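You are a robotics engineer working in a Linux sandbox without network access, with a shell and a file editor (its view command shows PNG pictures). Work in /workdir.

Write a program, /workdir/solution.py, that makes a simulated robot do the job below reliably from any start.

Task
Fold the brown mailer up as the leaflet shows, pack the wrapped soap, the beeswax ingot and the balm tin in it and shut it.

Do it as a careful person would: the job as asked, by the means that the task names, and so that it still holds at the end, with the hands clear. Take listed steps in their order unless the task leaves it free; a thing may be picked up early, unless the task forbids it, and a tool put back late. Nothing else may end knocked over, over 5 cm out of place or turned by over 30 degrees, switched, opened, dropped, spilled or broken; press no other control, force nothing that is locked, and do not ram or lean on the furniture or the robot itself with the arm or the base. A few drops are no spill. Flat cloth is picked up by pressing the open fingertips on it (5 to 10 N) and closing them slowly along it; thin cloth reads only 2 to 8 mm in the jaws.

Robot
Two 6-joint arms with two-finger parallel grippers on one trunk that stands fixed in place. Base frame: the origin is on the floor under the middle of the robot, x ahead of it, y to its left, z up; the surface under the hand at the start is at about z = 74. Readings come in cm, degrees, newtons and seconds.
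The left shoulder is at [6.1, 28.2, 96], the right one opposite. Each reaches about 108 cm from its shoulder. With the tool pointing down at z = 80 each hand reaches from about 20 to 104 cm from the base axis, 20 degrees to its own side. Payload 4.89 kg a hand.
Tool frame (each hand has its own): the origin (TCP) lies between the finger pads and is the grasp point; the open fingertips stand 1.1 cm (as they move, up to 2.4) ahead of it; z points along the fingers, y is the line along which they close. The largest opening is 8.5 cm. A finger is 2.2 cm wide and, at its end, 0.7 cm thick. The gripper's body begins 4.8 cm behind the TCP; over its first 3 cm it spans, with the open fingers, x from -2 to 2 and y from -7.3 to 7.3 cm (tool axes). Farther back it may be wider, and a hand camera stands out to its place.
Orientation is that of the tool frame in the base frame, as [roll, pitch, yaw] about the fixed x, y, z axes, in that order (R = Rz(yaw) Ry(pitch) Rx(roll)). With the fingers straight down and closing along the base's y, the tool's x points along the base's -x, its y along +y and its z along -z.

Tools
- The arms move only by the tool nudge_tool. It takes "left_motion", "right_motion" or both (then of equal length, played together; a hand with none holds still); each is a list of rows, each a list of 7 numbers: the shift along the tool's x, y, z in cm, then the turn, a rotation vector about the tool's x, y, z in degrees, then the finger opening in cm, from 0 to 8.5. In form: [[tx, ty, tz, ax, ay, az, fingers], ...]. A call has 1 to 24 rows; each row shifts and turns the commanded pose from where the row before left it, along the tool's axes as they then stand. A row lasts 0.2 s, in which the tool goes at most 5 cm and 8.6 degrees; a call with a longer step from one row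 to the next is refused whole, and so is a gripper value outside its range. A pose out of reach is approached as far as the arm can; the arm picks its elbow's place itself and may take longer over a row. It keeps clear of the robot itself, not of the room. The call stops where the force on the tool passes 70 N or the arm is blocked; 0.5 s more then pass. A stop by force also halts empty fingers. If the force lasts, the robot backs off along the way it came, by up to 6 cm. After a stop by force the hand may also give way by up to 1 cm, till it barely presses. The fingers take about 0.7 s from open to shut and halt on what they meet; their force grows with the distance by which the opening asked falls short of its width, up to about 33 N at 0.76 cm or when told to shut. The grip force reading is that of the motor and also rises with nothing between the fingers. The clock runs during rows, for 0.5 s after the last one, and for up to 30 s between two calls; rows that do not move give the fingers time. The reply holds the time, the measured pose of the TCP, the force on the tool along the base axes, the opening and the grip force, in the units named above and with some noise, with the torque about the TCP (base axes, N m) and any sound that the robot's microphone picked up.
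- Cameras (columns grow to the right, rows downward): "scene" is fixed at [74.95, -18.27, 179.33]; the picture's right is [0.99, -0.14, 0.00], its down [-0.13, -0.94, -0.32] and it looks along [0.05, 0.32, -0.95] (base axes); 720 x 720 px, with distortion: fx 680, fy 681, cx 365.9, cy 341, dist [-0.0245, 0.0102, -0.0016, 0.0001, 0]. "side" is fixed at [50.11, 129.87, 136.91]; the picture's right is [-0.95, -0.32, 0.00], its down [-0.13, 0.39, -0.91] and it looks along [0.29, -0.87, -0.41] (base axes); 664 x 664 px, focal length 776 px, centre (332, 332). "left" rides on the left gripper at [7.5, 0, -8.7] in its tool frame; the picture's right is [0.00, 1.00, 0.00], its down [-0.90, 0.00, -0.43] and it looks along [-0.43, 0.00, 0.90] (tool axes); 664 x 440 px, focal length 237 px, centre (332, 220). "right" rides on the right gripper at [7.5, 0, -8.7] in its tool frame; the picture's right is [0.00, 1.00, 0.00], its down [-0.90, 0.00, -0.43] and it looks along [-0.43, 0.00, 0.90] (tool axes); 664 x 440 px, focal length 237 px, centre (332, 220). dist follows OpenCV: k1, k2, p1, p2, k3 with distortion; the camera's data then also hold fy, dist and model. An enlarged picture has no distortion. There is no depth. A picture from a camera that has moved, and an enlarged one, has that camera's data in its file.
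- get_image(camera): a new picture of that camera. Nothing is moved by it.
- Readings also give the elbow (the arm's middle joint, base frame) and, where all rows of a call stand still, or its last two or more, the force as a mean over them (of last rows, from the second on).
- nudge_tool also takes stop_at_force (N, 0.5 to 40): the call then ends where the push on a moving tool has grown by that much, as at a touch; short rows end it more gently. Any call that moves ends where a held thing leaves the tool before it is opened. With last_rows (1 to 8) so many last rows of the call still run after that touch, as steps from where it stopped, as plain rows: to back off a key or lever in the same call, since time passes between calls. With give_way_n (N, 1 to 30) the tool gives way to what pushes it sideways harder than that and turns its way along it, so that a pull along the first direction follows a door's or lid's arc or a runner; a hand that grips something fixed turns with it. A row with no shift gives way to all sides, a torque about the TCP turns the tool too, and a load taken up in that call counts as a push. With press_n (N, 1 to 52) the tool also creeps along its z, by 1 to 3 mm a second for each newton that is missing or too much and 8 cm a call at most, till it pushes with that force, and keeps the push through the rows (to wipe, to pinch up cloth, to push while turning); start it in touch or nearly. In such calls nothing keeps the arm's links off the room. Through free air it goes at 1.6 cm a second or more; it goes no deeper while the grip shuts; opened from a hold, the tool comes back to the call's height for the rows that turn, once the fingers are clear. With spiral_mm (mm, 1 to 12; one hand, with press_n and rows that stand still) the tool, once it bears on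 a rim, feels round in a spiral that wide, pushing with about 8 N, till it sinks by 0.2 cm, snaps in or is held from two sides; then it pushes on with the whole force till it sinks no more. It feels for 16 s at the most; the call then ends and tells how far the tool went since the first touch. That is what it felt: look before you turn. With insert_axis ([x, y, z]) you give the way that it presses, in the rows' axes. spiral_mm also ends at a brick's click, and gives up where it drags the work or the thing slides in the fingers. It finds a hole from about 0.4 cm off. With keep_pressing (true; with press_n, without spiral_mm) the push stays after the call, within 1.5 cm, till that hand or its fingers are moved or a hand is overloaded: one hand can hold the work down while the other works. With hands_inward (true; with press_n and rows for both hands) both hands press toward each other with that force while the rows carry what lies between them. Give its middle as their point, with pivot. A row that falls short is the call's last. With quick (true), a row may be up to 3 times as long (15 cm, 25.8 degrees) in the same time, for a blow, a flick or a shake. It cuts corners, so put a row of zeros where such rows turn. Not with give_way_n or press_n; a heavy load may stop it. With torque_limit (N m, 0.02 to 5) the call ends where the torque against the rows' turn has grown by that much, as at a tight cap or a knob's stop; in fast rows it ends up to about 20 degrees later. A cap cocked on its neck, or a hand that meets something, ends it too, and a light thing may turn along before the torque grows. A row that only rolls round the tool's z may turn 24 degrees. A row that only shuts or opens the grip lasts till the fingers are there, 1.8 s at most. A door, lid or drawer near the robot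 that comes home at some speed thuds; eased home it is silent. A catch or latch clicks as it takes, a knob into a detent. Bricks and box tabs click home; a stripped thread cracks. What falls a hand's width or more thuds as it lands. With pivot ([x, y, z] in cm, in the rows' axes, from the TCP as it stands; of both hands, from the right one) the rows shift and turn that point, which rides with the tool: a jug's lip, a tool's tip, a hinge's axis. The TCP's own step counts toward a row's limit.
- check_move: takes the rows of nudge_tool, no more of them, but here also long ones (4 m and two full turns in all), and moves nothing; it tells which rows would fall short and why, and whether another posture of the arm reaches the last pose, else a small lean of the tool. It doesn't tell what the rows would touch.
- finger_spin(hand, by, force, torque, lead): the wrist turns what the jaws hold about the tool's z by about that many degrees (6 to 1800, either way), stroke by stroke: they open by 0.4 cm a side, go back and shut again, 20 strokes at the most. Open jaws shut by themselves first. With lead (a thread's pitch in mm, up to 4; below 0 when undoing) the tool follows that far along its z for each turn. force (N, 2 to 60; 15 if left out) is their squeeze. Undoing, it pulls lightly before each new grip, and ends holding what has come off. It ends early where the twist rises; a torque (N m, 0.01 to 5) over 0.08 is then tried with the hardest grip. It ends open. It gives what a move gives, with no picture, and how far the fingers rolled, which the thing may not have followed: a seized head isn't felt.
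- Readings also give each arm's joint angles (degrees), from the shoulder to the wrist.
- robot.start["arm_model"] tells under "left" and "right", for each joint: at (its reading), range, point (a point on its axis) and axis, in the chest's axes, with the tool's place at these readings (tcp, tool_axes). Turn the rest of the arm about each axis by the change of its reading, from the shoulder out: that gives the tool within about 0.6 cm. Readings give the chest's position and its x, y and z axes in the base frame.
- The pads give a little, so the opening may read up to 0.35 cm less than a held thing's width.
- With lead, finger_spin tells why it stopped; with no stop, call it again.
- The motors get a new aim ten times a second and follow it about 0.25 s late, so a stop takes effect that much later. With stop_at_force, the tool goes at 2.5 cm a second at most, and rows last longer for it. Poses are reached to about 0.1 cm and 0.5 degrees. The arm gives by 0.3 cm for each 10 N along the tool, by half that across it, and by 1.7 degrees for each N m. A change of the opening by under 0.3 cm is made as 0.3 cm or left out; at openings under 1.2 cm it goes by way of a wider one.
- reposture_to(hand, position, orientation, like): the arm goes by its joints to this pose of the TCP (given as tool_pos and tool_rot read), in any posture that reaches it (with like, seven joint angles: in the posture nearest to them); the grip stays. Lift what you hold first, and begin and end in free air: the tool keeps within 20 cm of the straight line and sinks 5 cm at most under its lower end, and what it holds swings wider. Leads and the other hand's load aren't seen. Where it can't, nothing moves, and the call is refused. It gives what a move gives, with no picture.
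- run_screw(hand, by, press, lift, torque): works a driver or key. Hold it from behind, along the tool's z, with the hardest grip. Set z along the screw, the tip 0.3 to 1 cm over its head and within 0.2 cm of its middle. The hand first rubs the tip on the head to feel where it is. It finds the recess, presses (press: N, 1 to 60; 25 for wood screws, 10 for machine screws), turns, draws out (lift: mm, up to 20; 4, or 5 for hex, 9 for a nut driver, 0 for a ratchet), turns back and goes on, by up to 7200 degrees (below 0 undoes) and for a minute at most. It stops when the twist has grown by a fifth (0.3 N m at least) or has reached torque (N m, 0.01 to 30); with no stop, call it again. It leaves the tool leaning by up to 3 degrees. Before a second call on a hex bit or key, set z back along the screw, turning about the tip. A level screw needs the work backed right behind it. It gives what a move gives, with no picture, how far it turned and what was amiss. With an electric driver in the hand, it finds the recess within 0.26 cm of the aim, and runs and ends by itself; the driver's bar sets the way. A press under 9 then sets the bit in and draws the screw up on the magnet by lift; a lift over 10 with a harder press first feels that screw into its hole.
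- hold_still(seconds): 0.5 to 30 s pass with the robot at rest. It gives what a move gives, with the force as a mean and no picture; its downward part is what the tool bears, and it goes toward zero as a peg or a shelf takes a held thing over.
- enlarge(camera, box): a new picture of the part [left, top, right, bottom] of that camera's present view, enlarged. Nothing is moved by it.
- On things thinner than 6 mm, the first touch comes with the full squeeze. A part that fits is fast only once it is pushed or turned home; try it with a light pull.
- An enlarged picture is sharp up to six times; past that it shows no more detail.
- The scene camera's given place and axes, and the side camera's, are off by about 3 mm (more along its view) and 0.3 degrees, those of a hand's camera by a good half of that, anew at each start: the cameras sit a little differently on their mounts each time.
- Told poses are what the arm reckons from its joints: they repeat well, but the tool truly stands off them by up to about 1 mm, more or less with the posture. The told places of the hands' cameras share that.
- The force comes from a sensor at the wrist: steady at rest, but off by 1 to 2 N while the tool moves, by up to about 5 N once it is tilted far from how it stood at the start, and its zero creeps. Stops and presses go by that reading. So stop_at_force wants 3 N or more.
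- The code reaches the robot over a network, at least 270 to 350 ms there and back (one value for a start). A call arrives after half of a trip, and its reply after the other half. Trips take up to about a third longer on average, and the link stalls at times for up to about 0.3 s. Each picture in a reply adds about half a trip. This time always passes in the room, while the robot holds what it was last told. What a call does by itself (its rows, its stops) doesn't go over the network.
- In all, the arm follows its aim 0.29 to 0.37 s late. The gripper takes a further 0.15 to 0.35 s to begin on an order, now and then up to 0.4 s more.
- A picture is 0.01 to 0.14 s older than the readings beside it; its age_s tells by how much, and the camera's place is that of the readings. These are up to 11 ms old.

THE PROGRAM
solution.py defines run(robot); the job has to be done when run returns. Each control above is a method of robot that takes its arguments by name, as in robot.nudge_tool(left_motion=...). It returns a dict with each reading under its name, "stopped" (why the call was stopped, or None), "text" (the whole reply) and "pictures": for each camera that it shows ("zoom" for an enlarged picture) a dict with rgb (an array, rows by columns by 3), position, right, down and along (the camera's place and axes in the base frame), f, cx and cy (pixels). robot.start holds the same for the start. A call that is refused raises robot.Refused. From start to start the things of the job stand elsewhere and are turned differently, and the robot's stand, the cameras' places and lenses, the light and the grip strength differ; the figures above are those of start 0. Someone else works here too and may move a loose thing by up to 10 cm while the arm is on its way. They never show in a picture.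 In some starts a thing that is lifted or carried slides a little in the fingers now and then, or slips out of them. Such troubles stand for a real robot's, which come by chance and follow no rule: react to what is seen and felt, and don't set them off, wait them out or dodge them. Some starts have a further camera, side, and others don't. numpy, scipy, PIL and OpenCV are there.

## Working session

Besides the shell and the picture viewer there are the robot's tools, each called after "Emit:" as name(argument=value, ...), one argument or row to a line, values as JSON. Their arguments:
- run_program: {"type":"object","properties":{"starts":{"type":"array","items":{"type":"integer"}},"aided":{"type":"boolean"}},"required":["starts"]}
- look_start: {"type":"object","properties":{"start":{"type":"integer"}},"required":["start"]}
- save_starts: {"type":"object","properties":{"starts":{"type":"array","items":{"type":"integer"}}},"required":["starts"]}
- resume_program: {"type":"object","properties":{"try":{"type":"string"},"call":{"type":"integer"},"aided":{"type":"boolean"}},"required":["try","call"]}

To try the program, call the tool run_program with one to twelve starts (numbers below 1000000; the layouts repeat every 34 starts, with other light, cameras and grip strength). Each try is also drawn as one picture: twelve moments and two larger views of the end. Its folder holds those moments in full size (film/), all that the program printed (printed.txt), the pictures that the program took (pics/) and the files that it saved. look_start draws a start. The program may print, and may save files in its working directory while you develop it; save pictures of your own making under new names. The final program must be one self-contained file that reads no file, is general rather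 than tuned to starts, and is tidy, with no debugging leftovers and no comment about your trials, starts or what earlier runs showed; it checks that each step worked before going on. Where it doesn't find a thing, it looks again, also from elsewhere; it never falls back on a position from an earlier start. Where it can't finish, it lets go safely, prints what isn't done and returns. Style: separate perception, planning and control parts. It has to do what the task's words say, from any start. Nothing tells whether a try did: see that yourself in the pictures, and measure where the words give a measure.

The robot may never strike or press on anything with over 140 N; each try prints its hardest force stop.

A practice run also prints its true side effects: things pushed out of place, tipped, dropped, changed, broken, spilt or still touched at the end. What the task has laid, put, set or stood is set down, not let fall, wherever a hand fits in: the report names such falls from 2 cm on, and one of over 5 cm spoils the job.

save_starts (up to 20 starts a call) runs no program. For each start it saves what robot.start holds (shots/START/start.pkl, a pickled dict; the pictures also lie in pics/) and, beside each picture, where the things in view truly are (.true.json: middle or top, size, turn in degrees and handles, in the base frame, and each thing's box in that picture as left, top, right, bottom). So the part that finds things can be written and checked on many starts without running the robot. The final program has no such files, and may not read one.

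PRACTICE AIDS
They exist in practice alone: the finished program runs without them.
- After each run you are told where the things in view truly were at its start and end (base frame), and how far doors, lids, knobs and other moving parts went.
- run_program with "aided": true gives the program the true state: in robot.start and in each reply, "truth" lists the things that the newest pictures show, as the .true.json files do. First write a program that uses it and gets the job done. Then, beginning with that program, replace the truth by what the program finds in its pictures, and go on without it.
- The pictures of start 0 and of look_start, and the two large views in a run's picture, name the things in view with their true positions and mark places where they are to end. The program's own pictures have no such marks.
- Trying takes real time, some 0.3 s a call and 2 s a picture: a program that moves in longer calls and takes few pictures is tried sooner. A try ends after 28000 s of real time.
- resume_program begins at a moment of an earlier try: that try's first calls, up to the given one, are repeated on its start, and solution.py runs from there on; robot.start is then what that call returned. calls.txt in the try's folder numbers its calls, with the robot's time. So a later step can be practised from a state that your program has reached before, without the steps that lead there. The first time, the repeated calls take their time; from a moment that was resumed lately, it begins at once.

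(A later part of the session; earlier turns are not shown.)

```bash
cd /workdir; cat src/d_see.py
```

```text
# ============================================================================
# Perception: flat-faced models are fitted to colour edges in the pictures
# ============================================================================

Slab = namedtuple("Slab", "R t outline thickness")
Contour = namedtuple("Contour", "slab local points normals free")
Sighting = namedtuple("Sighting", "frame folds angles support")

# Weights on log(red, green, blue) under which a thing stands out from what lies around it.
WARM = (1.0, 0.0, -1.0)
TINT = {SOAP.name: (-1.3, 3.0, -1.7), INGOT.name: (-0.4, 1.4, -1.0), TIN.name: (0.6, -1.1, 0.5),
        BOARD.name: WARM, TABLE_RIM.name: (-1.0, 1.3, 0.0)}

# How far a camera may sit from its given place (cm) and axes (degrees).
MOUNT_PLAY = {"left": [0.18] * 6, "right": [0.18] * 6, "scene": [0.3, 0.3, 0.6, 0.3, 0.3, 0.3]}


def mailer_model(z, angles, place):
    """The mailer's slabs; a place is (x, y, yaw)."""
    frame = frame_of(place, z)
    motions = {name: panel_motion(name, angles) for name in PANELS}
    return [Slab(frame.R @ R, frame.to_world(t), PANELS[name].outline, CARD) for name, (R, t) in motions.items()]


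def thing_model(z, thing, place):
    frame = frame_of(place, z + thing.bottom)
    return [Slab(frame.R, frame.origin, thing.outline, thing.top - thing.bottom)]


def frame_of(place, z):
    return Frame(place[0], place[1], z, place[2])


def place_of(frame):
    return np.append(frame.origin[:2], frame.yaw)


def around(point, reach, step):
    return grid((-reach, reach), (-reach, reach), step) + point[:2]


class View:
    """A picture with its camera; `mount` corrects the camera's place (cm) and turn (degrees) in its own axes."""

    def __init__(self, camera, picture, mount, gap=None):
        self.camera, self.picture, self.gap = camera, picture, gap
        self.logs = np.log(cv2.GaussianBlur(np.asarray(picture["rgb"], np.float32), (0, 0), 0.9) + 20)
        self.remount(mount)

    def remount(self, mount):
        axes = np.column_stack([self.picture[key] for key in ("right", "down", "along")])
        self.eye = self.picture["position"] + axes @ mount[:3]
        self.axes = axes @ Rotation.from_rotvec(mount[3:], degrees=True).as_matrix()

    def project(self, points):
        """Columns, rows and whether the picture shows the points."""
        picture = self.picture
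        x, y, z = np.moveaxis((points - self.eye) @ self.axes, -1, 0)
        x, y = x / np.maximum(z, 1), y / np.maximum(z, 1)
        if "dist" in picture:
            k1, k2, p1, p2, k3 = picture["dist"][:5]
            r = x * x + y * y
            radial = 1 + r * (k1 + r * (k2 + r * k3))
            x, y = x * radial + 2 * p1 * x * y + p2 * (r + 2 * x * x), y * radial + p1 * (r + 2 * y * y) + 2 * p2 * x * y
        column, row = picture["cx"] + picture["f"] * x, picture["cy"] + picture.get("fy", picture["f"]) * y
        height, width = self.logs.shape[:2]
        shown = (z > 1) & (column > 1) & (column < width - 2) & (row > 1) & (row < height - 2)
        if self.gap is not None:
            aside, jaw = np.abs(x), self.gap / 25
            shown &= (y < 0.06 + 0.6 * np.maximum(aside - jaw - 0.3, 0)) | ((aside < jaw - 0.1) & (y < 0.55))
        return column, row, shown

    def sample(self, image, points):
        """The image's values where it shows the points, and nan elsewhere."""
        column, row, shown = self.project(points)
        return np.where(shown, ndimage.map_coordinates(image, [row, column], order=1, mode="nearest"), np.nan)


def rim(outline, spacing):
    """Points spread along an outline, with its outward normals there."""
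    sides = np.roll(outline, -1, 0) - outline
    lengths = np.linalg.norm(sides, axis=1)
    ends = np.cumsum(lengths)
    along = np.arange(spacing / 2, ends[-1], spacing)
    i = np.searchsorted(ends, along)
    tangents = sides[i] / lengths[i, None]
    winding = np.sign((outline[:, 0] * sides[:, 1] - outline[:, 1] * sides[:, 0]).sum())
    return outline[i] + tangents * (along - ends[i] + lengths[i])[:, None], winding * tangents[:, ::-1] * [1, -1]


def first_hit(slabs, eye, points):
    """How far behind each point the line of sight first meets a slab (below 0: in front of it)."""
    share = np.full(len(points), np.inf)
    for slab in slabs:
        start, rays = (eye - slab.t) @ slab.R, (points - eye) @ slab.R
        with np.errstate(divide="ignore"):
            cut = (slab.thickness / 2 - start[2]) / rays[:, 2]
        near = np.flatnonzero((cut > 0) & (cut < share))
        near = near[inside(slab.outline, start + rays[near] * cut[near, None])]
        share[near] = cut[near]
    return (share - 1) * np.linalg.norm(points - eye, axis=1)


def contour(model, eye, spacing=0.5, screens=()):
    """The edges that bound the model's slabs as seen from the eye; `free` ones have no slab behind them."""
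    parts = []
    for index, slab in enumerate(model):
        flat, outward = map(at_height, rim(slab.outline, spacing))
        rays = flat + UP * slab.thickness / 2 - (eye - slab.t) @ slab.R
        normals = np.cross(np.cross(UP, outward), rays)
        normals *= np.copysign(1 / np.linalg.norm(normals, axis=1), (normals * outward).sum(1))[:, None]
        local = flat + np.outer(normals[:, 2] > 0, UP * slab.thickness)
        parts.append((np.full(len(flat), index), local, local @ slab.R.T + slab.t, normals @ slab.R.T))
    slab, local, points, normals = map(np.concatenate, zip(*parts))
    behind = first_hit(model, eye, points + 0.25 * normals)
    seen = (behind > 1.5) & (first_hit([*model, *screens], eye, points + 0.02 * normals) > -0.3)
    return Contour(slab[seen], local[seen], points[seen], normals[seen], np.isinf(behind[seen]))


def edge_profiles(view, edges, tint, offsets):
    """For each contour point, how strongly the picture shows an edge between successive offsets along its normal.

    A free edge shows as a fall of the tint, one in front of another slab as a change of brightness.
    """
    points = edges.points[:, None] + offsets[:, None] * edges.normals[:, None]
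    strength = np.empty((len(points), len(offsets) - 1))
    strength[edges.free] = -np.diff(view.sample(view.logs @ tint, points[edges.free])) - 0.015
    strength[~edges.free] = 0.6 * (np.abs(np.diff(view.sample(view.logs[..., 1], points[~edges.free]))) - 0.03)
    return np.maximum(strength, 0) / 0.25


def support(model, views, tint, screens=()):
    """For each contour point that the views show, from 0 to 1, how clearly an edge lies on it."""
    found = []
    for view in views:
        profiles = edge_profiles(view, contour(model, view.eye, screens=screens), tint, np.linspace(-0.25, 0.25, 5))
        found.append(np.minimum(profiles.sum(1) / 0.6, 1))
    found = np.concatenate(found)
    return found[~np.isnan(found)]


def fit(build, start, spread, views, tint, windows=(0.8, 0.4, 0.2, 0.12), screens=(), cameras=()):
    """The parameters, near `start`, for which the contours of build(parameters) lie best on the views' edges.

    The last parameters are the mounts of the given cameras, six for each.
    """
    start, spread = np.asarray(start, float), np.asarray(spread, float)
    params, own = start.copy(), len(start) - 6 * len(cameras)
    for window in windows:
        offsets = np.linspace(-2.5, 2.5, 21) * window
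        between = (offsets[1:] + offsets[:-1]) / 2
        model = build(params[:own])
        nudged = [build(params[:own] + 1e-3 * step) for step in np.eye(own)]
        motions = [(np.array([s.R for s in slabs]), np.array([s.t for s in slabs])) for slabs in nudged]
        profiles, slopes = [], []
        for view in views:
            if cameras:
                view.remount(params[own:].reshape(-1, 6)[cameras.index(view.camera)])
            edges = contour(model, view.eye, screens=screens)
            profiles.append(np.nan_to_num(edge_profiles(view, edges, tint, offsets)))
            moved = [np.einsum("nij,nj->ni", R[edges.slab], edges.local) + t[edges.slab] for R, t in motions]
            swing = np.radians(np.cross(edges.points - view.eye, edges.normals))
            by_mount = -np.hstack([edges.normals @ view.axes, swing @ view.axes])
            slopes.append(np.column_stack([((m - edges.points) * edges.normals).sum(1) / 1e-3 for m in moved]
                                          + [by_mount * (camera == view.camera) for camera in cameras]))
        profiles, slopes = np.vstack(profiles), np.vstack(slopes) * spread
        step, gone = np.zeros(len(params)), (params - start) / spread
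        for _ in range(8):
            votes = profiles * np.exp(-0.5 * ((between - (slopes @ step)[:, None]) / window) ** 2)
            mass = votes.sum(1) + 1e-9
            weighted = slopes.T * np.minimum(mass, 1) / (0.1 ** 2 + window ** 2)
            step = np.linalg.solve(weighted @ slopes + np.eye(len(params)), weighted @ (votes @ between / mass) - gone)
        params = params + step * spread
    return params


def search(build, views, tint, centres, yaws, depth):
    """The place at which the model stands out best from its surroundings, and how well, up to 1.

    The tint is compared at `depth` inside and outside the model's outline.
    """
    images, middle = [view.logs @ tint for view in views], centres.mean(0)
    shifts = at_height(centres - middle)[:, None]
    scores = []
    for yaw in yaws:
        contrasts = []
        for view, image in zip(views, images):
            edges = contour(build((*middle, yaw)), view.eye, 1.5 * depth)
            points, across = shifts + edges.points[edges.free], depth * edges.normals[edges.free]
            contrasts.append(view.sample(image, points - across) - view.sample(image, points + across))
        contrast = np.clip(np.hstack(contrasts) / 0.2, -1, 1)
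        scores.append(np.nansum(contrast, 1) / np.maximum(np.isfinite(contrast).sum(1), contrast.shape[1] / len(views)))
    turn, centre = np.unravel_index(np.argmax(scores), np.shape(scores))
    return np.append(centres[centre], yaws[turn]), scores[turn][centre]


def share(supports):
    """The mean support, which counts for less where little is seen."""
    return supports.sum() / max(len(supports), 20)


def follow(views, frame, folds):
    """Fit the mailer's place and all its hinges, from a guess at them."""
    hinges = [name for name in PANELS if name != "floor"]
    guess = np.array([folds.get(name, 0) for name in hinges], float)

    def build(params):
        return mailer_model(frame.origin[2], dict(zip(hinges, params[3:])), params[:3])

    spread = [0.7, 0.7, 2, *np.where(guess % 90 == 0, 1, 4)]
    params = fit(build, [*place_of(frame), *guess], spread, views, WARM)
    return Sighting(frame_of(params, frame.origin[2]), folds, dict(zip(hinges, params[3:])),
                    support(build(params), views, WARM))


class Eyes:
    """Takes the pictures and keeps what they have shown.

    `desk` is a frame on the table's front edge, ahead of the robot; `board` and `box` are those things' frames.
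    `folds` is the stage that the mailer has reached, and `angles` are its hinges as last measured.
    """

    def __init__(self, robot):
        self.robot, self.table = robot, ROUGH_TABLE_HEIGHT
        self.mounts = {camera: np.zeros(6) for camera in MOUNT_PLAY}
        self.overview = self.desk = self.board = self.box = None
        self.folds, self.angles = {}, {}

    def view(self, camera):
        reply = self.robot.get_image(camera=camera)
        return View(camera, reply["pictures"][camera], self.mounts[camera], reply.get(camera + "_finger_gap"))

    def close_up(self, point, size=58):
        """The scene camera's view of a square around the point."""
        whole = self.overview
        height, width = whole.logs.shape[:2]
        half = min(whole.picture["f"] * size / ((point - whole.eye) @ whole.axes[:, 2]), height, width) / 2
        middle = np.clip(whole.project(point)[:2], half, (width - half, height - half))
        reply = self.robot.enlarge(camera="scene", box=[int(c) for c in (*(middle - half), *(middle + half))])
        return View("scene", reply["pictures"]["zoom"], self.mounts["scene"])

    def mailer_views(self):
        return [self.view("left"), self.view("right"), self.close_up(self.box.to_world((0, 6, 4)))]

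    def find_layout(self, hand_cameras):
        """Find the table's edge, the flat blank and the board roughly. False if one of them is not seen."""
        self.overview = self.view("scene")
        views, z = [self.overview, *map(self.view, hand_cameras)], self.table
        desk, desk_score = search(partial(thing_model, z, TABLE_RIM), views, TINT[TABLE_RIM.name],
                                  at_height(sweep(40, 75, 0.5)), sweep(-100, -80, 1), 0.6)
        region = (desk[0], desk[0] + 48), (-40, 70)
        box, box_score = search(partial(mailer_model, z, {}), views, WARM, grid(*region, 1.5), np.arange(0, 360, 5), 1.3)
        centres = grid(*region, 1.2)
        centres = centres[cdist(centres, frame_of(box, z).to_world(BLANK)[:, :2]).min(1) > 5]
        board, board_score = search(partial(thing_model, z, BOARD), views, WARM, centres, np.arange(0, 180, 6), 1.0)
        self.desk, self.box, self.board = (frame_of(place, z) for place in (desk, box, board))
        return desk_score > 0.15 and min(box_score, board_score) > 0.5

    def calibrate(self, views):
        """Fit the blank and the cameras' mounts to views from several sides, then the board and the table's edge.

        False if the views do not agree.
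        """
        z, cameras = self.table, list(MOUNT_PLAY)
        blank = partial(mailer_model, z, {})
        params = fit(blank, [*place_of(self.box), *np.zeros(6 * len(cameras))], np.hstack([2, 2, 5, *MOUNT_PLAY.values()]),
                     views, WARM, (1, 1, 0.8, 0.4, 0.2, 0.12, 0.12), cameras=cameras)
        if min(share(support(blank(params), [view], WARM)) for view in views) < 0.5:
            return False
        self.box, self.mounts = frame_of(params, z), dict(zip(cameras, params[3:].reshape(-1, 6)))
        self.board = frame_of(fit(partial(thing_model, z, BOARD), place_of(self.board), (2, 2, 5), views, WARM), z)
        over_table = [view for view in views if self.desk.to_local(view.eye)[1] > 1]
        self.desk = frame_of(fit(partial(thing_model, z, TABLE_RIM), place_of(self.desk), (1, 0.01, 2), over_table,
                                 TINT[TABLE_RIM.name], screens=blank(params)), z)
        return True

    def watch(self, outcomes):
        """Find the mailer anew, and which of the given changes its folds have undergone. False if it is not seen."""
        views = self.mailer_views()
        stages = [{**self.folds, **change} for change in outcomes or [{}]]
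        place, _ = search(partial(mailer_model, self.table, stages[0]), views, WARM,
                          around(self.box.origin, 12, 1.2), self.box.yaw + sweep(-25, 25, 5), 1.1)
        found = frame_of(place, self.table)
        guesses = [self.box] if found.near(self.box, 1, 3) else [self.box, found]
        best = max((follow(views, guess, stage) for guess in guesses for stage in stages),
                   key=lambda sighting: (sighting.support - 0.4).sum())
        if not best.frame.near(self.box, 0.5, 1.5):
            best = follow(views, best.frame, best.folds)
        if share(best.support) < 0.36:
            return False
        self.box, self.folds, self.angles = best.frame, best.folds, best.angles
        return True

    def shows(self, folds):
        return all(self.folds.get(name) == angle and self.angles[name] > angle - 10 for name, angle in folds.items())

    def ground(self, point):
        """The height of what a good at that point would lie on."""
        point = np.append(point[:2], 0)
        if off_board(self.board, point) < 0:
            return self.table + BOARD.top
        return self.table + CARD * over_floor(self.box, point)

    def find_good(self, good, view, point, reach, clarity):
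        """The good's frame if the view shows it within reach of the point, else None."""
        centres = around(point, reach, 0.7)
        # The soap's tint responds to the ingot too, so the ingot is found first and left out.
        for thing in (INGOT, good) if good is SOAP else (good,):
            place, score = search(partial(thing_model, self.ground(point), thing), [view], TINT[thing.name],
                                  centres, np.arange(0, thing.period, 15), 0.7)
            if score > 0.75:
                centres = centres[np.linalg.norm(centres - place[:2], axis=1) > 3.5]
        return self.fit_good(good, view, place, clarity) if score > 0.55 else None

    def fit_good(self, good, view, guess, clarity):
        """The good's frame close to a guessed place, or None if its outline has less support than `clarity`."""
        z, tint = self.ground(guess), TINT[good.name]
        build = partial(thing_model, z, good)
        place = fit(build, guess, (1, 1, 10), [view], tint)
        return frame_of(place, z) if share(support(build(place), [view], tint)) > clarity else None
```

```bash
cd /workdir; cat src/c_plan.py
```

```text
# ============================================================================
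# Planning: where the mailer goes, and poses of the hands (in the box frame, unless said otherwise)
# ============================================================================

FLOOR_INSET = 3.5  # of the floor's middle from the table's edge, while the tray is folded
RIGHT_SHOULDER = np.array([6.1, -28.2, 96.0])


def lookouts(z):
    """Places in the base frame from which to survey the table, and the hand cameras that help from there."""
    yield {s: [tip_at((50, 22 - s * 42, z + 14), DOWNWARD)] for s in SIDES}, ()
    for x, spread in ((72, 28), (64, 40), (78, 18)):
        yield {s: [tip_at((x, 12 - s * spread, z + 32), DOWNWARD, OPEN)] for s in SIDES}, HAND.values()


def bare_spot(desk, box, board):
    """A point on the table, handy for the right hand, that is clear of the blank and the board."""
    spots = desk.to_world(at_height(grid((-20, 22), (4, 24), 2)))
    return spots[np.argmax(np.minimum(cdist(spots, box.to_world(BLANK)).min(1), off_board(board, spots)))]


def calibrating(box, s, roll):
    """Hand high beside the blank, in the base frame; seeing it from two rolls tells how the camera is mounted."""
    x, y, z = box.to_world((0, 4, 22))
    return tip_at((min(x, 76) - 8, y - s * 18, z), rot(UP, s * roll) @ DOWNWARD, OPEN)


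def folding_station(desk, board):
    """The blank's front hangs over the table's edge, as far to the right as the board leaves room for it and a hand."""
    swept = along_outline([(26, -8, 0), (26, 8, 0), (22, 8, 0), (22, 17, 0), (16.5, 17, 0), (16.5, 26, 0)], 0.5, False)
    stations = [Frame(*desk.to_world((u, FLOOR_INSET, 0)), desk.yaw) for u in sweep(-22, -33.5, 0.5)]
    return next((frame for frame in stations if off_board(board, frame.to_world(swept)).min() > 0.2), stations[-1])


def packing_station(desk, folding):
    """The tray stands wholly on the table, where the right hand reaches into it."""
    return Frame(*desk.to_world((max(desk.to_local(folding.origin)[0], -24), 12.5, 0)), desk.yaw)


def edge_at(desk, box, u):
    """The v at which the table's edge passes under the mailer at u."""
    return -desk.to_local(box.to_world((u, 0, 0)))[1]


def standing_by(s, z=12):
    """Hand beside the mailer's front corner, its camera on the mailer."""
    return tip_at((s * 24, -9, z), from_side(s, -20, 40))


def caging(s, way, clear, z):
    """Closed hand in the corner between an ear and a side strip; `way` picks the diagonal."""
    return standing_at(s * (15.75 + PAD_THICKNESS + clear), s * way * (6.45 + PAD_HALF_WIDTH + clear), z, leaning())


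def carry_route(start, goal, board, way):
    """Frames through which the caged blank goes, swinging out to the left as far as the board makes it."""
    swept = np.vstack([BLANK, tip_of(caging(RIGHT, way, 1.5, 0))])
    for swing in (0, 2, 4, 6, 8):
        route = [Frame(*(start.origin + k * (goal.origin - start.origin) + V * swing * min(1, 5 * k, 3 * (1 - k))),
                       start.yaw + np.clip(1.25 * k - 0.25 * (swing > 0), 0, 1) * wrap(goal.yaw - start.yaw))
                 for k in np.linspace(0, 1, 16)[1:]]
        if min(off_board(board, frame.to_world(swept)).min() for frame in route[2:]) > 1.5:
            break
    return route + [goal]


def drawn_nearer(start, goal):
    """Where to drag a blank that cannot be caged as it lies: toward the robot and away from the board."""
    return Frame(*(start.origin + 12 * unit((goal.origin[0] + 6 - start.origin[0], 10, 0))), start.yaw)


def seesaw(z):
    """Hand over the front wall, which overhangs the table: pressing it down lifts the far end of the blank."""
    return standing_at(3, -10.8, z, leaning(-30, 20))


def under_flap(u, z):
    return standing_at(u, 27.7, z, leaning(180, 62, -V))


def raising_back(a):
    azimuth, tilt = np.interp(a, (90, 120), (180, 130)), np.interp(a, (40, 90, 120), (62, 50, 25))
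    u, v = np.interp(a, (120, 134), (-7, -1)), np.interp(a, (120, 134), (27.7, 18))
    return against("flap" if v > 25.64 else "lid", {"back": a, "lid": np.interp(v, (16, 27), (2, 8))}, u, v,
                   leaning(azimuth, tilt, rot(UP, azimuth) @ V))


def raising_front(a, box_y):
    """The farther left the mailer lies, the less the hand leans to the front, where its arm would meet the trunk."""
    azimuth = np.interp(box_y, (28, 33), (-42, -36))
    return against("front", {"front": a}, 7.0, np.interp(a, (0, 30), (-12.4, -11.6)), from_side(RIGHT, azimuth, 63))


def turning_ear(s, ear, a):
    way, azimuths = (-1, (-35, -22, -10, 12)) if ear == "front ear" else (1, (38, 8, -18, -28))
    return against((ear, s), {"front": 83, "back": 83, (ear, s): a}, s * 14.3, way * 9.6,
                   from_side(s, np.interp(a, (-15, 25, 70, 150), azimuths), 59))


def diagonal(s):
    return leaning(0, 0, rot(UP, s * 45) @ -U)


def lifting(s, a, edge):
    """Hand under the part of a side strip that overhangs the table's edge (at v = edge), raised by a."""
    v = edge - 0.4 - (finger_points(0) @ from_side(s, -20, 60)[1]).max() + np.interp(a, (13, 30), (0, 0.6))
    return against(("inner", s), {("outer", s): a}, s * np.interp(a, (5, 25), (23.0, 22.6)), v,
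                   from_side(s, np.interp(a, (25, 80), (-20, -12)), np.interp(a, (25, 84), (60, 28))))


def rolling(s, b):
    """Open hand whose inner finger has turned the inner wall by b while the other comes down outside."""
    angles = {("outer", s): np.interp(b, (-70, -10, 20, 90, 135), (26, 86, 96, 96, 90)),
              ("top", s): np.clip(b, 0, 90), ("inner", s): max(b - 90, 0)}
    finger = panel_point(("inner", s), angles, s * np.interp(b, (90, 150), (22.6, 23.0)), 1.5, -0.33)
    tilt = np.interp(b, (-60, 0, 60, 100, 140), (50, 25, 18, 12, 0))
    R = rot(U, 25) @ from_side(s, 0, tilt)
    if b > 90:
        outside = np.interp(b, (90, 110, 140), (13.5, 12.5, 10.5))
        gap = np.clip((outside - s * finger[0] - 0.33) / cos(tilt), 0, OPEN)
    else:
        gap = np.interp(b, (-25, 0), (0, OPEN))
    return tip_at(finger - s * R[:, 1] * (0.33 + gap / 2), R, gap)


def on_ears(s, z, gap):
    """Hand that lies across both ears of a side, its fingers' lower edges at height z over them."""
    R = leaning(90 - s * 94, 78, rot(UP, -s * 4) @ (s * V))
    return tip_at(np.array([s * 10.4, 0, z]) + R[:, 2] * 0.8 + R[:, 0] * PAD_HALF_WIDTH, R, gap)


def astride(s, z, gap, offset=0.0, tilt=0):
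    """Hand astride a side wall, leaning toward the front, the lowest corner of its fingertips at height z."""
    upright = standing_at(s * (9.98 + offset), 1.5, z, rot(U, 25) @ from_side(s, 0, 0), gap)
    return Pose(upright.p, rot(V, s * tilt) @ upright.R, gap)


def holding_wall(s, z=4.0, gap=0.9):
    """Hand that pinches the front part of a side wall."""
    return standing_at(s * 9.98, -2.5, z, rot(U, 25) @ from_side(s, 0, 0), gap)


PACKING_AXES = leaning(-90, 20)


def packing(u, v, z, gap=0.0):
    """Hand that closes along u and leans to the front, clear of the upright lid."""
    return standing_at(u, v, z, PACKING_AXES, gap)


def carrying(good, u, v, z):
    return squeezing(packing(u, v, z, good.width))


def grip_axes(good, spot, box, attempt):
    """Tool axes, in the base frame, with which a good can be taken across its width, the handiest first.

    A round good is tried from another side on each attempt. Leaning toward the shoulder lengthens the reach.
    """
    boxed = over_floor(box, spot.origin)
    if good.period == 180:
        turns = sorted(wrap(spot.yaw - box.yaw + np.array([0, 180])), key=lambda turn: abs(turn - 15))
    else:
        turns = [0 if boxed else (0, 45, -45)[attempt % 3]]
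    axis = np.cross(UP, RIGHT_SHOULDER - spot.origin)
    return [rot(axis, lean) @ rot(UP, box.yaw + turn) @ PACKING_AXES
            for lean in (0, 5, 10, 15) for turn in turns if abs(turn) < (40 if boxed else 140)]


def overlooking(box, point):
    """Hand whose camera looks into the tray if the point lies there, and else at the table around the point."""
    u, v, _ = box.to_local(point)
    return packing(0, -1, 13, OPEN) if over_floor(box, point) else packing(max(u, 23), np.clip(v - 6, -10, 14), 22, OPEN)


def grasping(spot, R, z, gap):
    """Hand over a good, in the base frame, its fingertips z above what the good lies on."""
    return standing_at(*(spot.origin + UP * z), R, gap)


def is_stowed(good, spot, box, aside):
    """Whether a good lies in the tray where the wings and the flap pass it and, if asked, leaves the middle free."""
    u, v, _ = box.to_local(spot.to_world(at_height(good.outline))).T
    return np.abs(u).max() < 8.9 and -5.2 < v.min() and v.max() < 6.4 and (not aside or abs(u.mean()) > 4.4)


def folding_wing(s, a):
    """Hand whose front finger has turned a wing by a, while the other finger backs up the lid."""
    name, angles = ("wing", s), {**TRAY, ("wing", s): a}
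    R = leaning(90 - s * 90, 62, -s * V)
    Rp, t = panel_motion(name, angles)
    finger = np.array([(x, y, z) for x in (-PAD_HALF_WIDTH, PAD_HALF_WIDTH)
                       for y in (0, s * PAD_THICKNESS) for z in (0, -1.0)]) @ R.T
    spot = Rp @ [s * 13.5, 19.8, 0] + t - Rp[:, 2] * (finger @ Rp[:, 2]).max()
    behind = panel_point("lid", angles, 0, 19.8, 0)[1] + np.interp(a, (90, 130), (1.0, 0.1))
    gap = max(behind - spot[1], 0)
    return tip_at(spot + V * gap / 2, R, gap)


def folding_flap(a, gap=0.0, back=0.0):
    away = np.array([-sin(20), cos(20), 0])
    return gripping("flap", {**TRAY, "flap": a}, -2 + back * away[0], 28.3 + back * away[1], away, -U, gap)


def backstop():
    """Closed hand behind the back wall, so that the box does not slide while the flap is tucked."""
    return against("back", {"back": 91}, 7.0, 11.2, from_side(RIGHT, 15, 58), clear=-0.1)


OVER_LID = leaning(-100, 22, V)


def tucking(lid, flap, clear=0.0):
    """Hand astride the lid's front edge: its front finger turns the flap in, the other follows the lid."""
    return against("flap", {"back": 91, "lid": lid, "flap": flap}, 1.0, 29.3, OVER_LID, 4.8, clear, finger=-1)


def shutting(lid, clear=0.0):
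    """Open hand whose rear finger bears on the lid."""
    return against("lid", {"back": 90, "lid": lid}, 1.0, 22.3, OVER_LID, OPEN, clear, finger=1)


# What each fold may leave behind, the wanted outcome first.

def wall_outcomes(wall):
    return [{wall: angle} for angle in ({"back": 78, "front": 81}[wall], 53, 28, 0)]


def ear_outcomes(s):
    return [{"back": 73, "front": 75, ("front ear", s): front, ("back ear", s): back}
            for front, back in ((84, 82), (84, 0), (0, 82), (45, 45), (0, 0))]


def side_outcomes(s, first):
    locked = {**TRAY, **side_folds(-s, 77)} if first else TRAY
    return [locked, side_folds(s, 84, 53, 41, 63), side_folds(s, 84, 53, 30), side_folds(s, 84, 42), side_folds(s, 84)]


def half_rolled(s, first):
    return {"back": 80, "front": 80, **side_folds(s, 105, 93, 55, 12)} if first else side_folds(s, 90, 90, 57, 11)


def wing_outcomes(s):
    return [{("wing", s): angle} for angle in (88, 45, 0)]


FLAP_OUTCOMES = [{"flap": angle} for angle in (55, 28, 0)]
LID_OUTCOMES = [{"back": 91, "lid": lid, "flap": flap} for lid, flap in ((91, 89), (66, 108), (45, 65), (22, 60), (0, 55))]
```

```bash
cd /workdir; cat src/f_job.py
```

```text
class Job:
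    """The steps of the job, each with its check."""

    STIFFNESS = 22.0  # newtons for each cm that a hand is told to go into what it presses on
    SET_TIME = 7  # seconds for which a crease is held bent

    def __init__(self, robot):
        self.arms, self.eyes = Arms(robot), Eyes(robot)
        self.station = None  # where the mailer is being worked on
        self.load = None  # the good in the right hand
        self.free_side = LEFT  # of the tray, for the next good

    def steps(self):
        fold = partial(partial, self.fold)
        return [
            ("find the things", self.survey),
            ("bring the blank to the table's edge", partial(self.settle, (-23, 23), 0.7)),
            ("raise the back wall", fold(self.raise_back, wall_outcomes("back"), overhang=(3,))),
            ("raise the front wall", fold(self.raise_front, wall_outcomes("front"), overhang=(7,))),
            *((f"turn in the {HAND[s]} ears", fold(partial(self.turn_ears, s), ear_outcomes(s))) for s in SIDES),
            *((f"roll and lock the {HAND[s]} side wall",
               fold(partial(self.build_side, s, s == RIGHT), side_outcomes(s, s == RIGHT), overhang=(s * 23,)))
              for s in (RIGHT, LEFT)),
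            ("bring the tray onto the table", self.move_in),
            *((f"pack the {good.name}", partial(self.pack, good, good is not INGOT)) for good in (SOAP, TIN, INGOT)),
            *((f"fold the {HAND[s]} wing", fold(partial(self.fold_wing, s), wing_outcomes(s))) for s in (RIGHT, LEFT)),
            ("fold the tuck flap", fold(self.fold_flap, FLAP_OUTCOMES)),
            ("shut the lid", fold(self.shut, LID_OUTCOMES)),
        ]

    # ---------------------------------------------------- moving and checking

    def go(self, paths, **options):
        """Move the hands through poses in the box frame."""
        return self.arms.move({s: [self.eyes.box.pose(pose) for pose in path] for s, path in paths.items()}, **options)

    def at(self, side):
        return self.eyes.box.local_pose(self.arms.commanded[side])

    def over(self, side, pose, height):
        """A path to the pose that crosses at no less than the height."""
        return [raised(self.at(side), height), raised(pose, height), pose]

    def lift(self, side, height):
        self.go({side: [raised(self.at(side), height)]})

    def confirm(self, *outcomes):
        """Look at the mailer in the middle of a step; the step is broken off if the mailer has gone astray."""
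        before = self.eyes.box
        if not self.eyes.watch(outcomes) or not self.eyes.box.near(before, 1.5, 6):
            raise Failure("the mailer is not where it was")

    def inspect(self, *outcomes):
        """Stand the hands by and look at the mailer, from higher up if it is not seen at first."""
        for height in (12, 26):
            self.arms.move({s: [self.station.pose(standing_by(s, height))] for s in SIDES})
            if self.eyes.watch(outcomes):
                return
        raise Failure("the mailer is not to be seen in any shape that it should have")

    def attempt(self, action):
        """Do an action; if that goes wrong, let go and return False."""
        try:
            action()
            return True
        except Failure as trouble:
            print("Setback:", trouble)
            self.let_go()
            return False

    def fold(self, action, outcomes, overhang=()):
        """Repeat a fold till the pictures show the first of its outcomes."""
        stages = [{**self.eyes.folds, **change} for change in outcomes]
        for _ in range(3):
            self.settle(overhang)
            self.attempt(action)
            self.inspect(*stages)
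            if self.eyes.shows(outcomes[0]):
                return
        raise Failure("the fold does not hold")

    def let_go(self):
        """Set down what is held, loosen the fingers and draw both hands back, up and out to the sides."""
        if self.holds_load():
            self.go({RIGHT: [raised(self.at(RIGHT), 9), carrying(self.load, 19, -2, 9)]}, speed=3)
            self.set_down(19, -2)
        self.load, paths = None, {}
        for s in SIDES:
            pose, gap = self.arms.commanded[s], self.arms.gap(s)
            pose = pose._replace(gap=min(gap + 2, OPEN) if gap > 0.15 else 0)
            back = shifted(pose, -6 * pose.R[:, 2])
            paths[s] = [pose] * 3 + [back, raised(back, self.eyes.table + 12)]
            if self.station:
                short = max(0, 24 - s * self.station.to_local(tip_of(back))[0])
                paths[s].append(shifted(paths[s][-1], self.station.R[:, 0] * s * short))
        self.arms.move(paths, speed=2.5)

    def press(self, side, spot, height, force):
        """Press the card onto the table with the hand at that pose."""
        self.go({side: self.over(side, shifted(spot, UP * 1.2), height)})
        self.go({side: [shifted(spot, -UP * force / self.STIFFNESS)]}, speed=0.5)

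    def hold_floor(self, side, u, v, R, gap, force):
        spot = standing_at(u, v, CARD, R, gap)
        self.go({side: self.over(side, raised(spot, 12), 12)})
        self.confirm()
        self.press(side, spot, 0, force)
        self.confirm()

    def pinch_wall(self, s):
        self.go({s: self.over(s, holding_wall(s, 9, 3.2), 13)})
        self.confirm()
        self.go({s: [holding_wall(s, 9, 3.2), holding_wall(s, 4, 3.2)] + [squeezing(holding_wall(s))] * 3})
        if not 0.5 < self.arms.gap(s) < 1.5:
            raise Failure("the side wall is not in the fingers")

    def hold_wall(self, s):
        self.pinch_wall(s)
        self.go({s: [squeezing(holding_wall(s, 3.1))]}, speed=0.3)

    def free_wall(self, s):
        self.go({s: [squeezing(holding_wall(s))] + [holding_wall(s, 4, 3.2)] * 3
                 + [holding_wall(s, 9, 3.2), shifted(holding_wall(s, 13, 3.2), (s * 6, -2, 0))]})

    # ---------------------------------------------------- finding and placing

    def survey(self):
        eyes = self.eyes
        for poses, hand_cameras in lookouts(eyes.table):
            self.arms.move(poses)
            if eyes.find_layout(hand_cameras):
                self.feel_table()
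                views = []
                for roll in (55, -55):
                    self.arms.move({s: [calibrating(eyes.box, s, roll)] for s in SIDES})
                    views += eyes.mailer_views()
                if eyes.calibrate(views):
                    self.station = folding_station(eyes.desk, eyes.board)
                    return
        raise Failure("the blank and the order board were not found")

    def feel_table(self):
        probe = tip_at(bare_spot(self.eyes.desk, self.eyes.box, self.eyes.board), DOWNWARD)
        self.arms.move({RIGHT: [shifted(probe, UP * z) for z in (12, 3.5)]})
        if not self.arms.move({RIGHT: [shifted(probe, -UP * 3.5)]}, speed=0.3, stop_at_force=5):
            raise Failure("the table was not felt")
        self.eyes.table = tip_of(self.arms.measured(RIGHT))[2]
        self.arms.move({RIGHT: [shifted(probe, UP * 12)]})

    def settle(self, overhang=(), slack=1.2):
        """Bring the mailer to its station; at each u of `overhang` it has to stand out over the edge as planned."""
        eyes = self.eyes
        for _ in range(9):
            if eyes.box.near(self.station, 1.5 * slack, 6) and all(
                    abs(edge_at(eyes.desk, eyes.box, u) + FLOOR_INSET) < slack for u in overhang):
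                return
            self.attempt(self.shift_mailer)
            self.inspect()
        raise Failure("the mailer could not be brought to its place")

    def move_in(self):
        self.station = packing_station(self.eyes.desk, self.station)
        self.settle()

    def shift_mailer(self):
        locked = [s for s in SIDES if self.eyes.folds.get(("inner", s)) == 90]
        if locked:
            self.slide(locked[0])
        elif any(self.eyes.folds.values()):
            self.drag(self.station)
        elif way := self.cage_way():
            self.carry_blank(way)
        else:
            self.drag(drawn_nearer(self.eyes.box, self.station))

    def cage_way(self):
        """A diagonal across which both hands can cage the blank, or 0."""
        box = self.eyes.box
        for way in (1, -1) if wrap(box.yaw - self.station.yaw) < -25 else (-1, 1):
            poses = {s: [box.pose(caging(s, way, 1.2, z)) for z in (6, 0)] for s in SIDES}
            if off_board(self.eyes.board, tip_of(poses[RIGHT][1])) > 1.8 and all(
                    self.arms.reaches(s, [shifted(pose, (1.5, 0, 0)) for pose in poses[s]]) for s in SIDES):
                return way
        return 0

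    def carry_blank(self, way):
        """Set a finger on the table in each of two opposite corners of the blank, and slide it between them."""
        self.go({s: [caging(s, way, 1.2, 6)] for s in SIDES})
        self.confirm()
        self.go({s: [caging(s, way, 1.2, z) for z in (6, 1.5)] for s in SIDES})
        self.go({s: [caging(s, way, clear, -0.25) for clear in (1.2, 1.2, 0.2, 0.2)] for s in SIDES}, speed=0.7)
        route = carry_route(self.eyes.box, self.station, self.eyes.board, way)
        self.arms.move({s: [frame.pose(caging(s, way, 0.2, -0.25)) for frame in route] for s in SIDES}, speed=1.0, turn=3)
        self.eyes.box = self.station
        self.go({s: [caging(s, way, 1.0, -0.1), caging(s, way, 1.0, 4), caging(s, way, 4, 14)] for s in SIDES}, speed=2.5)

    def drag(self, goal):
        """Press on the floor and move the hand; the mailer follows it part of the way."""
        self.arms.move({RIGHT: [self.station.pose(standing_by(RIGHT))]})
        self.hold_floor(LEFT, 0, 1, self.eyes.box.R.T @ DOWNWARD, OPEN, 14)
        pressing, self.eyes.box = self.at(LEFT), goal
        self.go({LEFT: [pressing]}, speed=1.0, turn=3)
        self.lift(LEFT, 14)

    def slide(self, s):
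        self.pinch_wall(s)
        self.eyes.box = self.station
        self.go({s: [squeezing(holding_wall(s))]}, speed=1.0, turn=3)
        self.free_wall(s)

    # ------------------------------------------------------- folding the tray

    def raise_back(self):
        """Tip the blank's far end up, slip a finger under the flap, and swing the back wall over by its lid."""
        self.go({RIGHT: self.over(RIGHT, seesaw(1.2), 8), LEFT: self.over(LEFT, under_flap(-12, 1.5), 8)})
        self.go({RIGHT: [seesaw(-1.3)] * 2}, speed=0.4)
        self.go({LEFT: [under_flap(-7.0, 1.5)]}, speed=1.5)
        self.go({RIGHT: [seesaw(1)]}, speed=0.4)
        self.press(RIGHT, standing_at(2, 0.8, CARD, leaning(-90, 15), OPEN), 3, 28)
        self.go({LEFT: [raising_back(a) for a in [*sweep(4, 75, 6), *sweep(69, 25, 7)]]})
        self.press(RIGHT, standing_at(20, 1.1, CARD, leaning(0, 15, -V), 7), 3, 35)
        self.confirm(*wall_outcomes("back"))
        if not self.eyes.folds["back"]:
            raise Failure("the finger did not get under the flap")
        self.go({LEFT: [raising_back(a) for a in sweep(25, 143, 4)]})
        self.arms.wait(self.SET_TIME)
        self.go({LEFT: [raising_back(a) for a in sweep(143, 76, 4)]})
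        self.go({LEFT: [shifted(self.at(LEFT), (-14, 2, 0))], RIGHT: [raised(self.at(RIGHT), 8)]})

    def raise_front(self):
        self.hold_floor(LEFT, -4.5, 1, leaning(180, 45), 0, 28)
        finger = partial(raising_front, box_y=self.eyes.box.origin[1])
        self.go({RIGHT: [tip_at((20, -12, 10), leaning(-20, 35)), *(shifted(finger(-14), (0, -2.6, z)) for z in (7, 0))]})
        self.go({RIGHT: [finger(a) for a in sweep(-14, 147, 7)]})
        self.arms.wait(self.SET_TIME)
        self.go({RIGHT: [finger(a) for a in sweep(147, 75, 7)]})
        self.go({RIGHT: [shifted(finger(75), by) for by in ((2, -3, 3), (12, -3, 12))],
                 LEFT: [raised(self.at(LEFT), 3), tip_at((-20, -2, 12), leaning(180, 30))]})

    def turn_ears(self, s):
        self.hold_floor(-s, -s * 2, 0, leaning(-90, 8), OPEN, 35)
        for ear, way in (("front ear", -1), ("back ear", 1)):
            finger = partial(turning_ear, s, ear)
            self.go({s: [shifted(finger(-14), by) for by in ((s * 7, way, 3), (s * 3, way / 2, 0.5), (0, 0, 0))]})
            self.go({s: [finger(a) for a in sweep(-14, 150, 10)]})
            self.arms.wait(self.SET_TIME - 1)
            self.go({s: [finger(a) for a in sweep(150, 70, 12)] + [shifted(finger(70), (s * 8, 0, 3))]})
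        self.lift(-s, 12)

    def build_side(self, s, first):
        if self.eyes.folds.get(("top", s)):
            raise Failure("the side wall has sprung open")
        self.hold_floor(-s, -s * (3.5 if first else 3.0), 0, diagonal(-s), 7 if first else 6, 45 if first else 40)
        self.lift_strip(s)
        self.roll_strip(s, first)
        self.lock_tabs(s)

    def lift_strip(self, s):
        """Break the outer wall's crease from under the overhang, so that the strip stays up by itself."""
        finger = partial(lifting, s, edge=edge_at(self.eyes.desk, self.eyes.box, s * 23))
        self.go({s: self.over(s, shifted(finger(-4), (s * 3.5, -0.5, 0)), 6) + [finger(-4)]})
        self.go({s: [finger(a) for a in sweep(-4, 90, 6)]})
        self.go({s: [finger(a) for a in sweep(90, 42, 8)] + [shifted(finger(42), (s * 3, 0, 0))]})
        self.confirm({("outer", s): 42}, {("outer", s): 0})
        if not self.eyes.folds["outer", s]:
            raise Failure("the finger did not get under the side strip")

    def roll_strip(self, s, first):
        """Roll the strip over the ears. On the first side, the other hand keeps the far ears down meanwhile."""
        self.go({s: [shifted(rolling(s, -60), (s * 2, 0, 0))] + [rolling(s, b) for b in sweep(-60, 63, 5)]})
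        self.lift(-s, 10)
        if first:
            self.go({-s: [tip_at((-s * 16, -4, 12), leaning(180, 30), OPEN), shifted(on_ears(-s, 10, OPEN), (-s * 6, -2, 0)),
                          on_ears(-s, 9, OPEN), on_ears(-s, 7.8, OPEN)]})
        else:
            self.go({-s: [tip_at((-s * 18, -4, 13), leaning(-90, 10), 5)]})
        self.confirm(half_rolled(s, first))
        if first:
            self.go({-s: [on_ears(-s, z, gap) for z, gap in ((6.9, 8.5), (6.6, 7.5), (6.25, 6.5), (5.95, 5.6))]}, speed=0.15)
        self.go({s: [rolling(s, b) for b in sweep(63, 150, 4)]})

    def lock_tabs(self, s):
        """Squeeze the inner wall onto the outer one, and push it down till its tabs sit in their slots."""
        self.go({s: [astride(s, 1.8, 2.2, -0.6)] * 3 + [squeezing(astride(s, 1.8, 0.9))] * 4})
        for _ in range(4):
            if self.arms.gap(s) > 1.1:
                self.go({s: [squeezing(astride(s, 1.8, 0.9, tilt=t)) for t in (4, 8, 10, 10, 5, 0, -4, -6, -3, 0)]})
        width = self.arms.gap(s)
        if not 0.5 < width <= 1.1:
            raise Failure("the side wall does not close up")
        for gap, force in ((width - 0.04, 30), (width + 0.15, 55)):
            self.go({s: [astride(s, 1.5, gap)] * 3})
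            self.go({s: [astride(s, 1.0 - force / self.STIFFNESS, gap)] * 2}, speed=0.3)
        other = self.at(-s)
        self.go({s: [astride(s, 1.6, gap), astride(s, 1.6, 4), astride(s, 1.6, 4), shifted(astride(s, 9, 4), (0, -3, 0)),
                     tip_at((s * 20, -6, 14), leaning(-90, 10), 4)],
                 -s: [other] * 3 + [shifted(other, (0, 0, 2)), shifted(other, (-s * 8, 0, 4))]})

    # ---------------------------------------------------------------- packing

    def pack(self, good, aside):
        """Fetch a good till it is seen lying in the tray: by a side wall if `aside`, else in the middle."""
        point = self.eyes.board.origin
        for attempt in range(8):
            spot = self.seek(good, point)
            if is_stowed(good, spot, self.eyes.box, aside):
                self.free_side = LEFT if self.eyes.box.to_local(spot.origin)[0] > 0 else RIGHT
                self.go({RIGHT: [standing_by(RIGHT)]})
                return
            if not self.attempt(partial(self.fetch, good, spot, self.free_side if aside else 0, attempt)):
                self.inspect()
                self.settle()
            point = tip_of(self.arms.commanded[RIGHT])
        raise Failure(f"the {good.name} does not come to lie in the tray")

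    def seek(self, good, likely):
        """Look for a good at the likely point first, then on the board, in the tray and around the board."""
        eyes = self.eyes
        board = eyes.board.origin
        for point in (likely, board, eyes.box.origin, *(board + (x, y, 0) for x, y in ((-14, 6), (14, 6), (0, -14)))):
            boxed = over_floor(eyes.box, point)
            past_wing = [packing(23, -3, 14, OPEN)] if boxed != (tip_of(self.at(RIGHT))[0] < 12) else []
            self.go({RIGHT: [raised(self.at(RIGHT), 13), *past_wing, overlooking(eyes.box, point)]})
            for look in (partial(eyes.view, "right"), partial(eyes.close_up, point)):
                if spot := eyes.find_good(good, look(), *((eyes.box.origin, 9, 0.5) if boxed else (point, 20, 0.2))):
                    return spot
        raise Failure(f"the {good.name} is not to be seen")

    def fetch(self, good, spot, side, attempt):
        """Take a good and lay it in the tray; this ends early if the good has moved or slips."""
        if not self.pick(good, spot, attempt):
            return
        u, v = side * 2.2, 1.4 if good is TIN else 0.35
        if not over_floor(self.eyes.box, spot.origin):
            for path in ([(23, -2, 5)], [(19, -2, 9), (u, -1, 9)]):
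                if self.holds_load():
                    self.go({RIGHT: [carrying(good, *point) for point in path]}, speed=3)
            if self.holds_load():
                self.confirm()
        if self.holds_load():
            self.go({RIGHT: [carrying(good, u, v, min(7.5, lowest(self.at(RIGHT))))]}, speed=3)
        if self.holds_load() and self.set_down(u, v) and side:
            self.push_aside(good, side, v)
        self.load = None

    def pick(self, good, spot, attempt):
        """Feel down astride a good, see that it is still there, and lift it. False if it was not."""
        arms, eyes, wide = self.arms, self.eyes, good.width + 2.4
        for R in grip_axes(good, spot, eyes.box, attempt):
            if arms.reaches(RIGHT, [grasping(spot, R, z, wide) for z in (5, 0)]):
                break
        else:
            raise Failure(f"the {good.name} is out of reach")
        arms.move({RIGHT: [shifted(grasping(spot, R, 11, wide), (-4, 0, 0)), grasping(spot, R, 5, wide)]})
        seen = eyes.find_good(good, eyes.view("right"), spot.origin, 4, 0.5)
        if not seen or not seen.near(spot, 1.5, 10, good.period):
            return False
        arms.move({RIGHT: [grasping(seen, R, 4.5, wide)]})
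        arms.move({RIGHT: [grasping(seen, R, -1.2, wide)]}, speed=0.3, stop_at_force=4)
        ground = lowest(arms.commanded[RIGHT]) - seen.origin[2]
        still = eyes.fit_good(good, eyes.view("right"), place_of(seen), 0.55)
        if ground > 1.2 or not still or not still.near(seen, 1.0, 10, good.period):
            return False
        grip = grasping(seen, R, ground + 0.25, good.width)
        arms.move({RIGHT: [grip._replace(gap=wide)] + [squeezing(grip)] * 2})
        self.load = good
        if not self.holds_load():
            self.load = None
            arms.move({RIGHT: [grip._replace(gap=wide)] * 3})
            return False
        arms.move({RIGHT: [shifted(squeezing(grip), UP * 3.6)]}, speed=1.5)
        return True

    def holds_load(self):
        return self.load is not None and abs(self.arms.gap(RIGHT) - self.load.width) < 0.45

    def set_down(self, u, v):
        """Lower the load till it bears on something, and let it go. True if it was set on the floor."""
        good = self.load
        for _ in range(2):
            if lowest(self.at(RIGHT)) > 1.4:
                self.go({RIGHT: [carrying(good, u, v, -0.6)]}, speed=0.3, stop_at_force=4)
        down, held = self.at(RIGHT), self.holds_load()
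        height, gap = lowest(down), good.width + 0.8
        if held and height > 4.5:
            raise Failure(f"the {good.name} is caught on something")
        self.load = None
        self.go({RIGHT: [shifted(down, UP * 0.05, gap)] * 2 + [packing(u, v, height + 2.7, gap)]}, speed=1.5)
        return held and height < 1.4

    def push_aside(self, good, s, v):
        """The hand has no room beside a wall, so a good set down near the middle is pushed there with a fingertip."""
        start, end = s * (0.8 - good.width / 2), s * (7.4 - good.width - PAD_THICKNESS)
        self.go({RIGHT: [packing(start, v, 3.4)] * 4 + [packing(start, v, 0.6)]}, speed=1.5)
        self.go({RIGHT: [packing(end, v, 0.6)] * 2}, speed=0.4)
        self.go({RIGHT: [packing(end - s * 0.6, v, 0.8), packing(end - s * 1.0, v, 3)]}, speed=1.5)

    # ---------------------------------------------------------------- closing

    def fold_wing(self, s):
        self.hold_wall(-s)
        hand = partial(folding_wing, s)
        self.go({s: [shifted(hand(0), (s * 9, -4, 1)), shifted(hand(-20), (s * 7, 0, 0)), hand(-20)]})
        self.go({s: [hand(a) for a in [*sweep(-20, 45, 7), *sweep(51, 152, 6)]]})
        self.arms.wait(self.SET_TIME)
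        self.go({s: [hand(a) for a in sweep(152, 76, 7)] + [shifted(hand(76), (s * 7, 0, 2))]})
        self.free_wall(-s)

    def fold_flap(self):
        self.hold_wall(RIGHT)
        start = self.eyes.angles["flap"]
        self.go({LEFT: [shifted(self.at(LEFT), (0, 8, 12)), shifted(folding_flap(start, 3, 7), (-5, 0, 0)),
                        folding_flap(start, 3, 6), folding_flap(start, 3)] + [folding_flap(start)] * 3})
        if self.arms.gap(LEFT) < 0.12:
            raise Failure("the flap is not in the fingers")
        self.go({LEFT: [folding_flap(a) for a in sweep(start, 95, 5)]})
        self.arms.wait(self.SET_TIME)
        self.go({LEFT: [folding_flap(a) for a in sweep(95, 55, 5)] + [folding_flap(55, 3)] * 3 + [folding_flap(55, 3, 7)]})
        self.free_wall(RIGHT)

    def shut(self):
        """Lead the flap down inside the front wall, then push the lid home."""
        stop = backstop()
        self.go({RIGHT: [shifted(stop, by) for by in ((15, -6, 6), (12, 1, 4), (4, 1, 0), (0, 1, 0), (0, 0, 0))]})
        self.confirm()
        start = self.eyes.angles["lid"], self.eyes.angles["flap"]
        course = [start] + [q for q in ((15, 75), (33, 98), (48, 114), (60, 118), (68, 112)) if q[0] > start[0]]
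        self.go({LEFT: [shifted(tucking(*start, 5), (-4, -3, 0)), tucking(*start, 3), tucking(*start, 0.3)]})
        self.go({LEFT: [tucking(*q) for a, b in zip(course, course[1:]) for q in np.linspace(a, b, 7)]})
        self.confirm(LID_OUTCOMES[1])
        self.go({LEFT: [shutting(69)]}, speed=0.4)
        self.go({LEFT: [shutting(a) for a in sweep(69, 97, 3)]}, speed=0.25, stop_at_force=12)
        self.arms.wait(self.SET_TIME)
        self.go({LEFT: [shifted(self.at(LEFT), UP * 2), shifted(shutting(90, 10), (-18, 0, 0))],
                 RIGHT: [shifted(self.at(RIGHT), by) for by in ((1, 1.5, 0), (14, 0, 10))]})


def run(robot):
    job = Job(robot)
    steps = job.steps()
    for index, (_, step) in enumerate(steps):
        try:
            step()
        except (Failure, robot.Refused) as trouble:
            print(f"Giving up: {trouble}. Not done:", "; ".join(what for what, _ in steps[index:]))
            try:
                job.let_go()
            except (Failure, robot.Refused) as further:
                print("The hands could not be drawn clear:", further)
            return
    print("The mailer is folded, packed and shut.")
```

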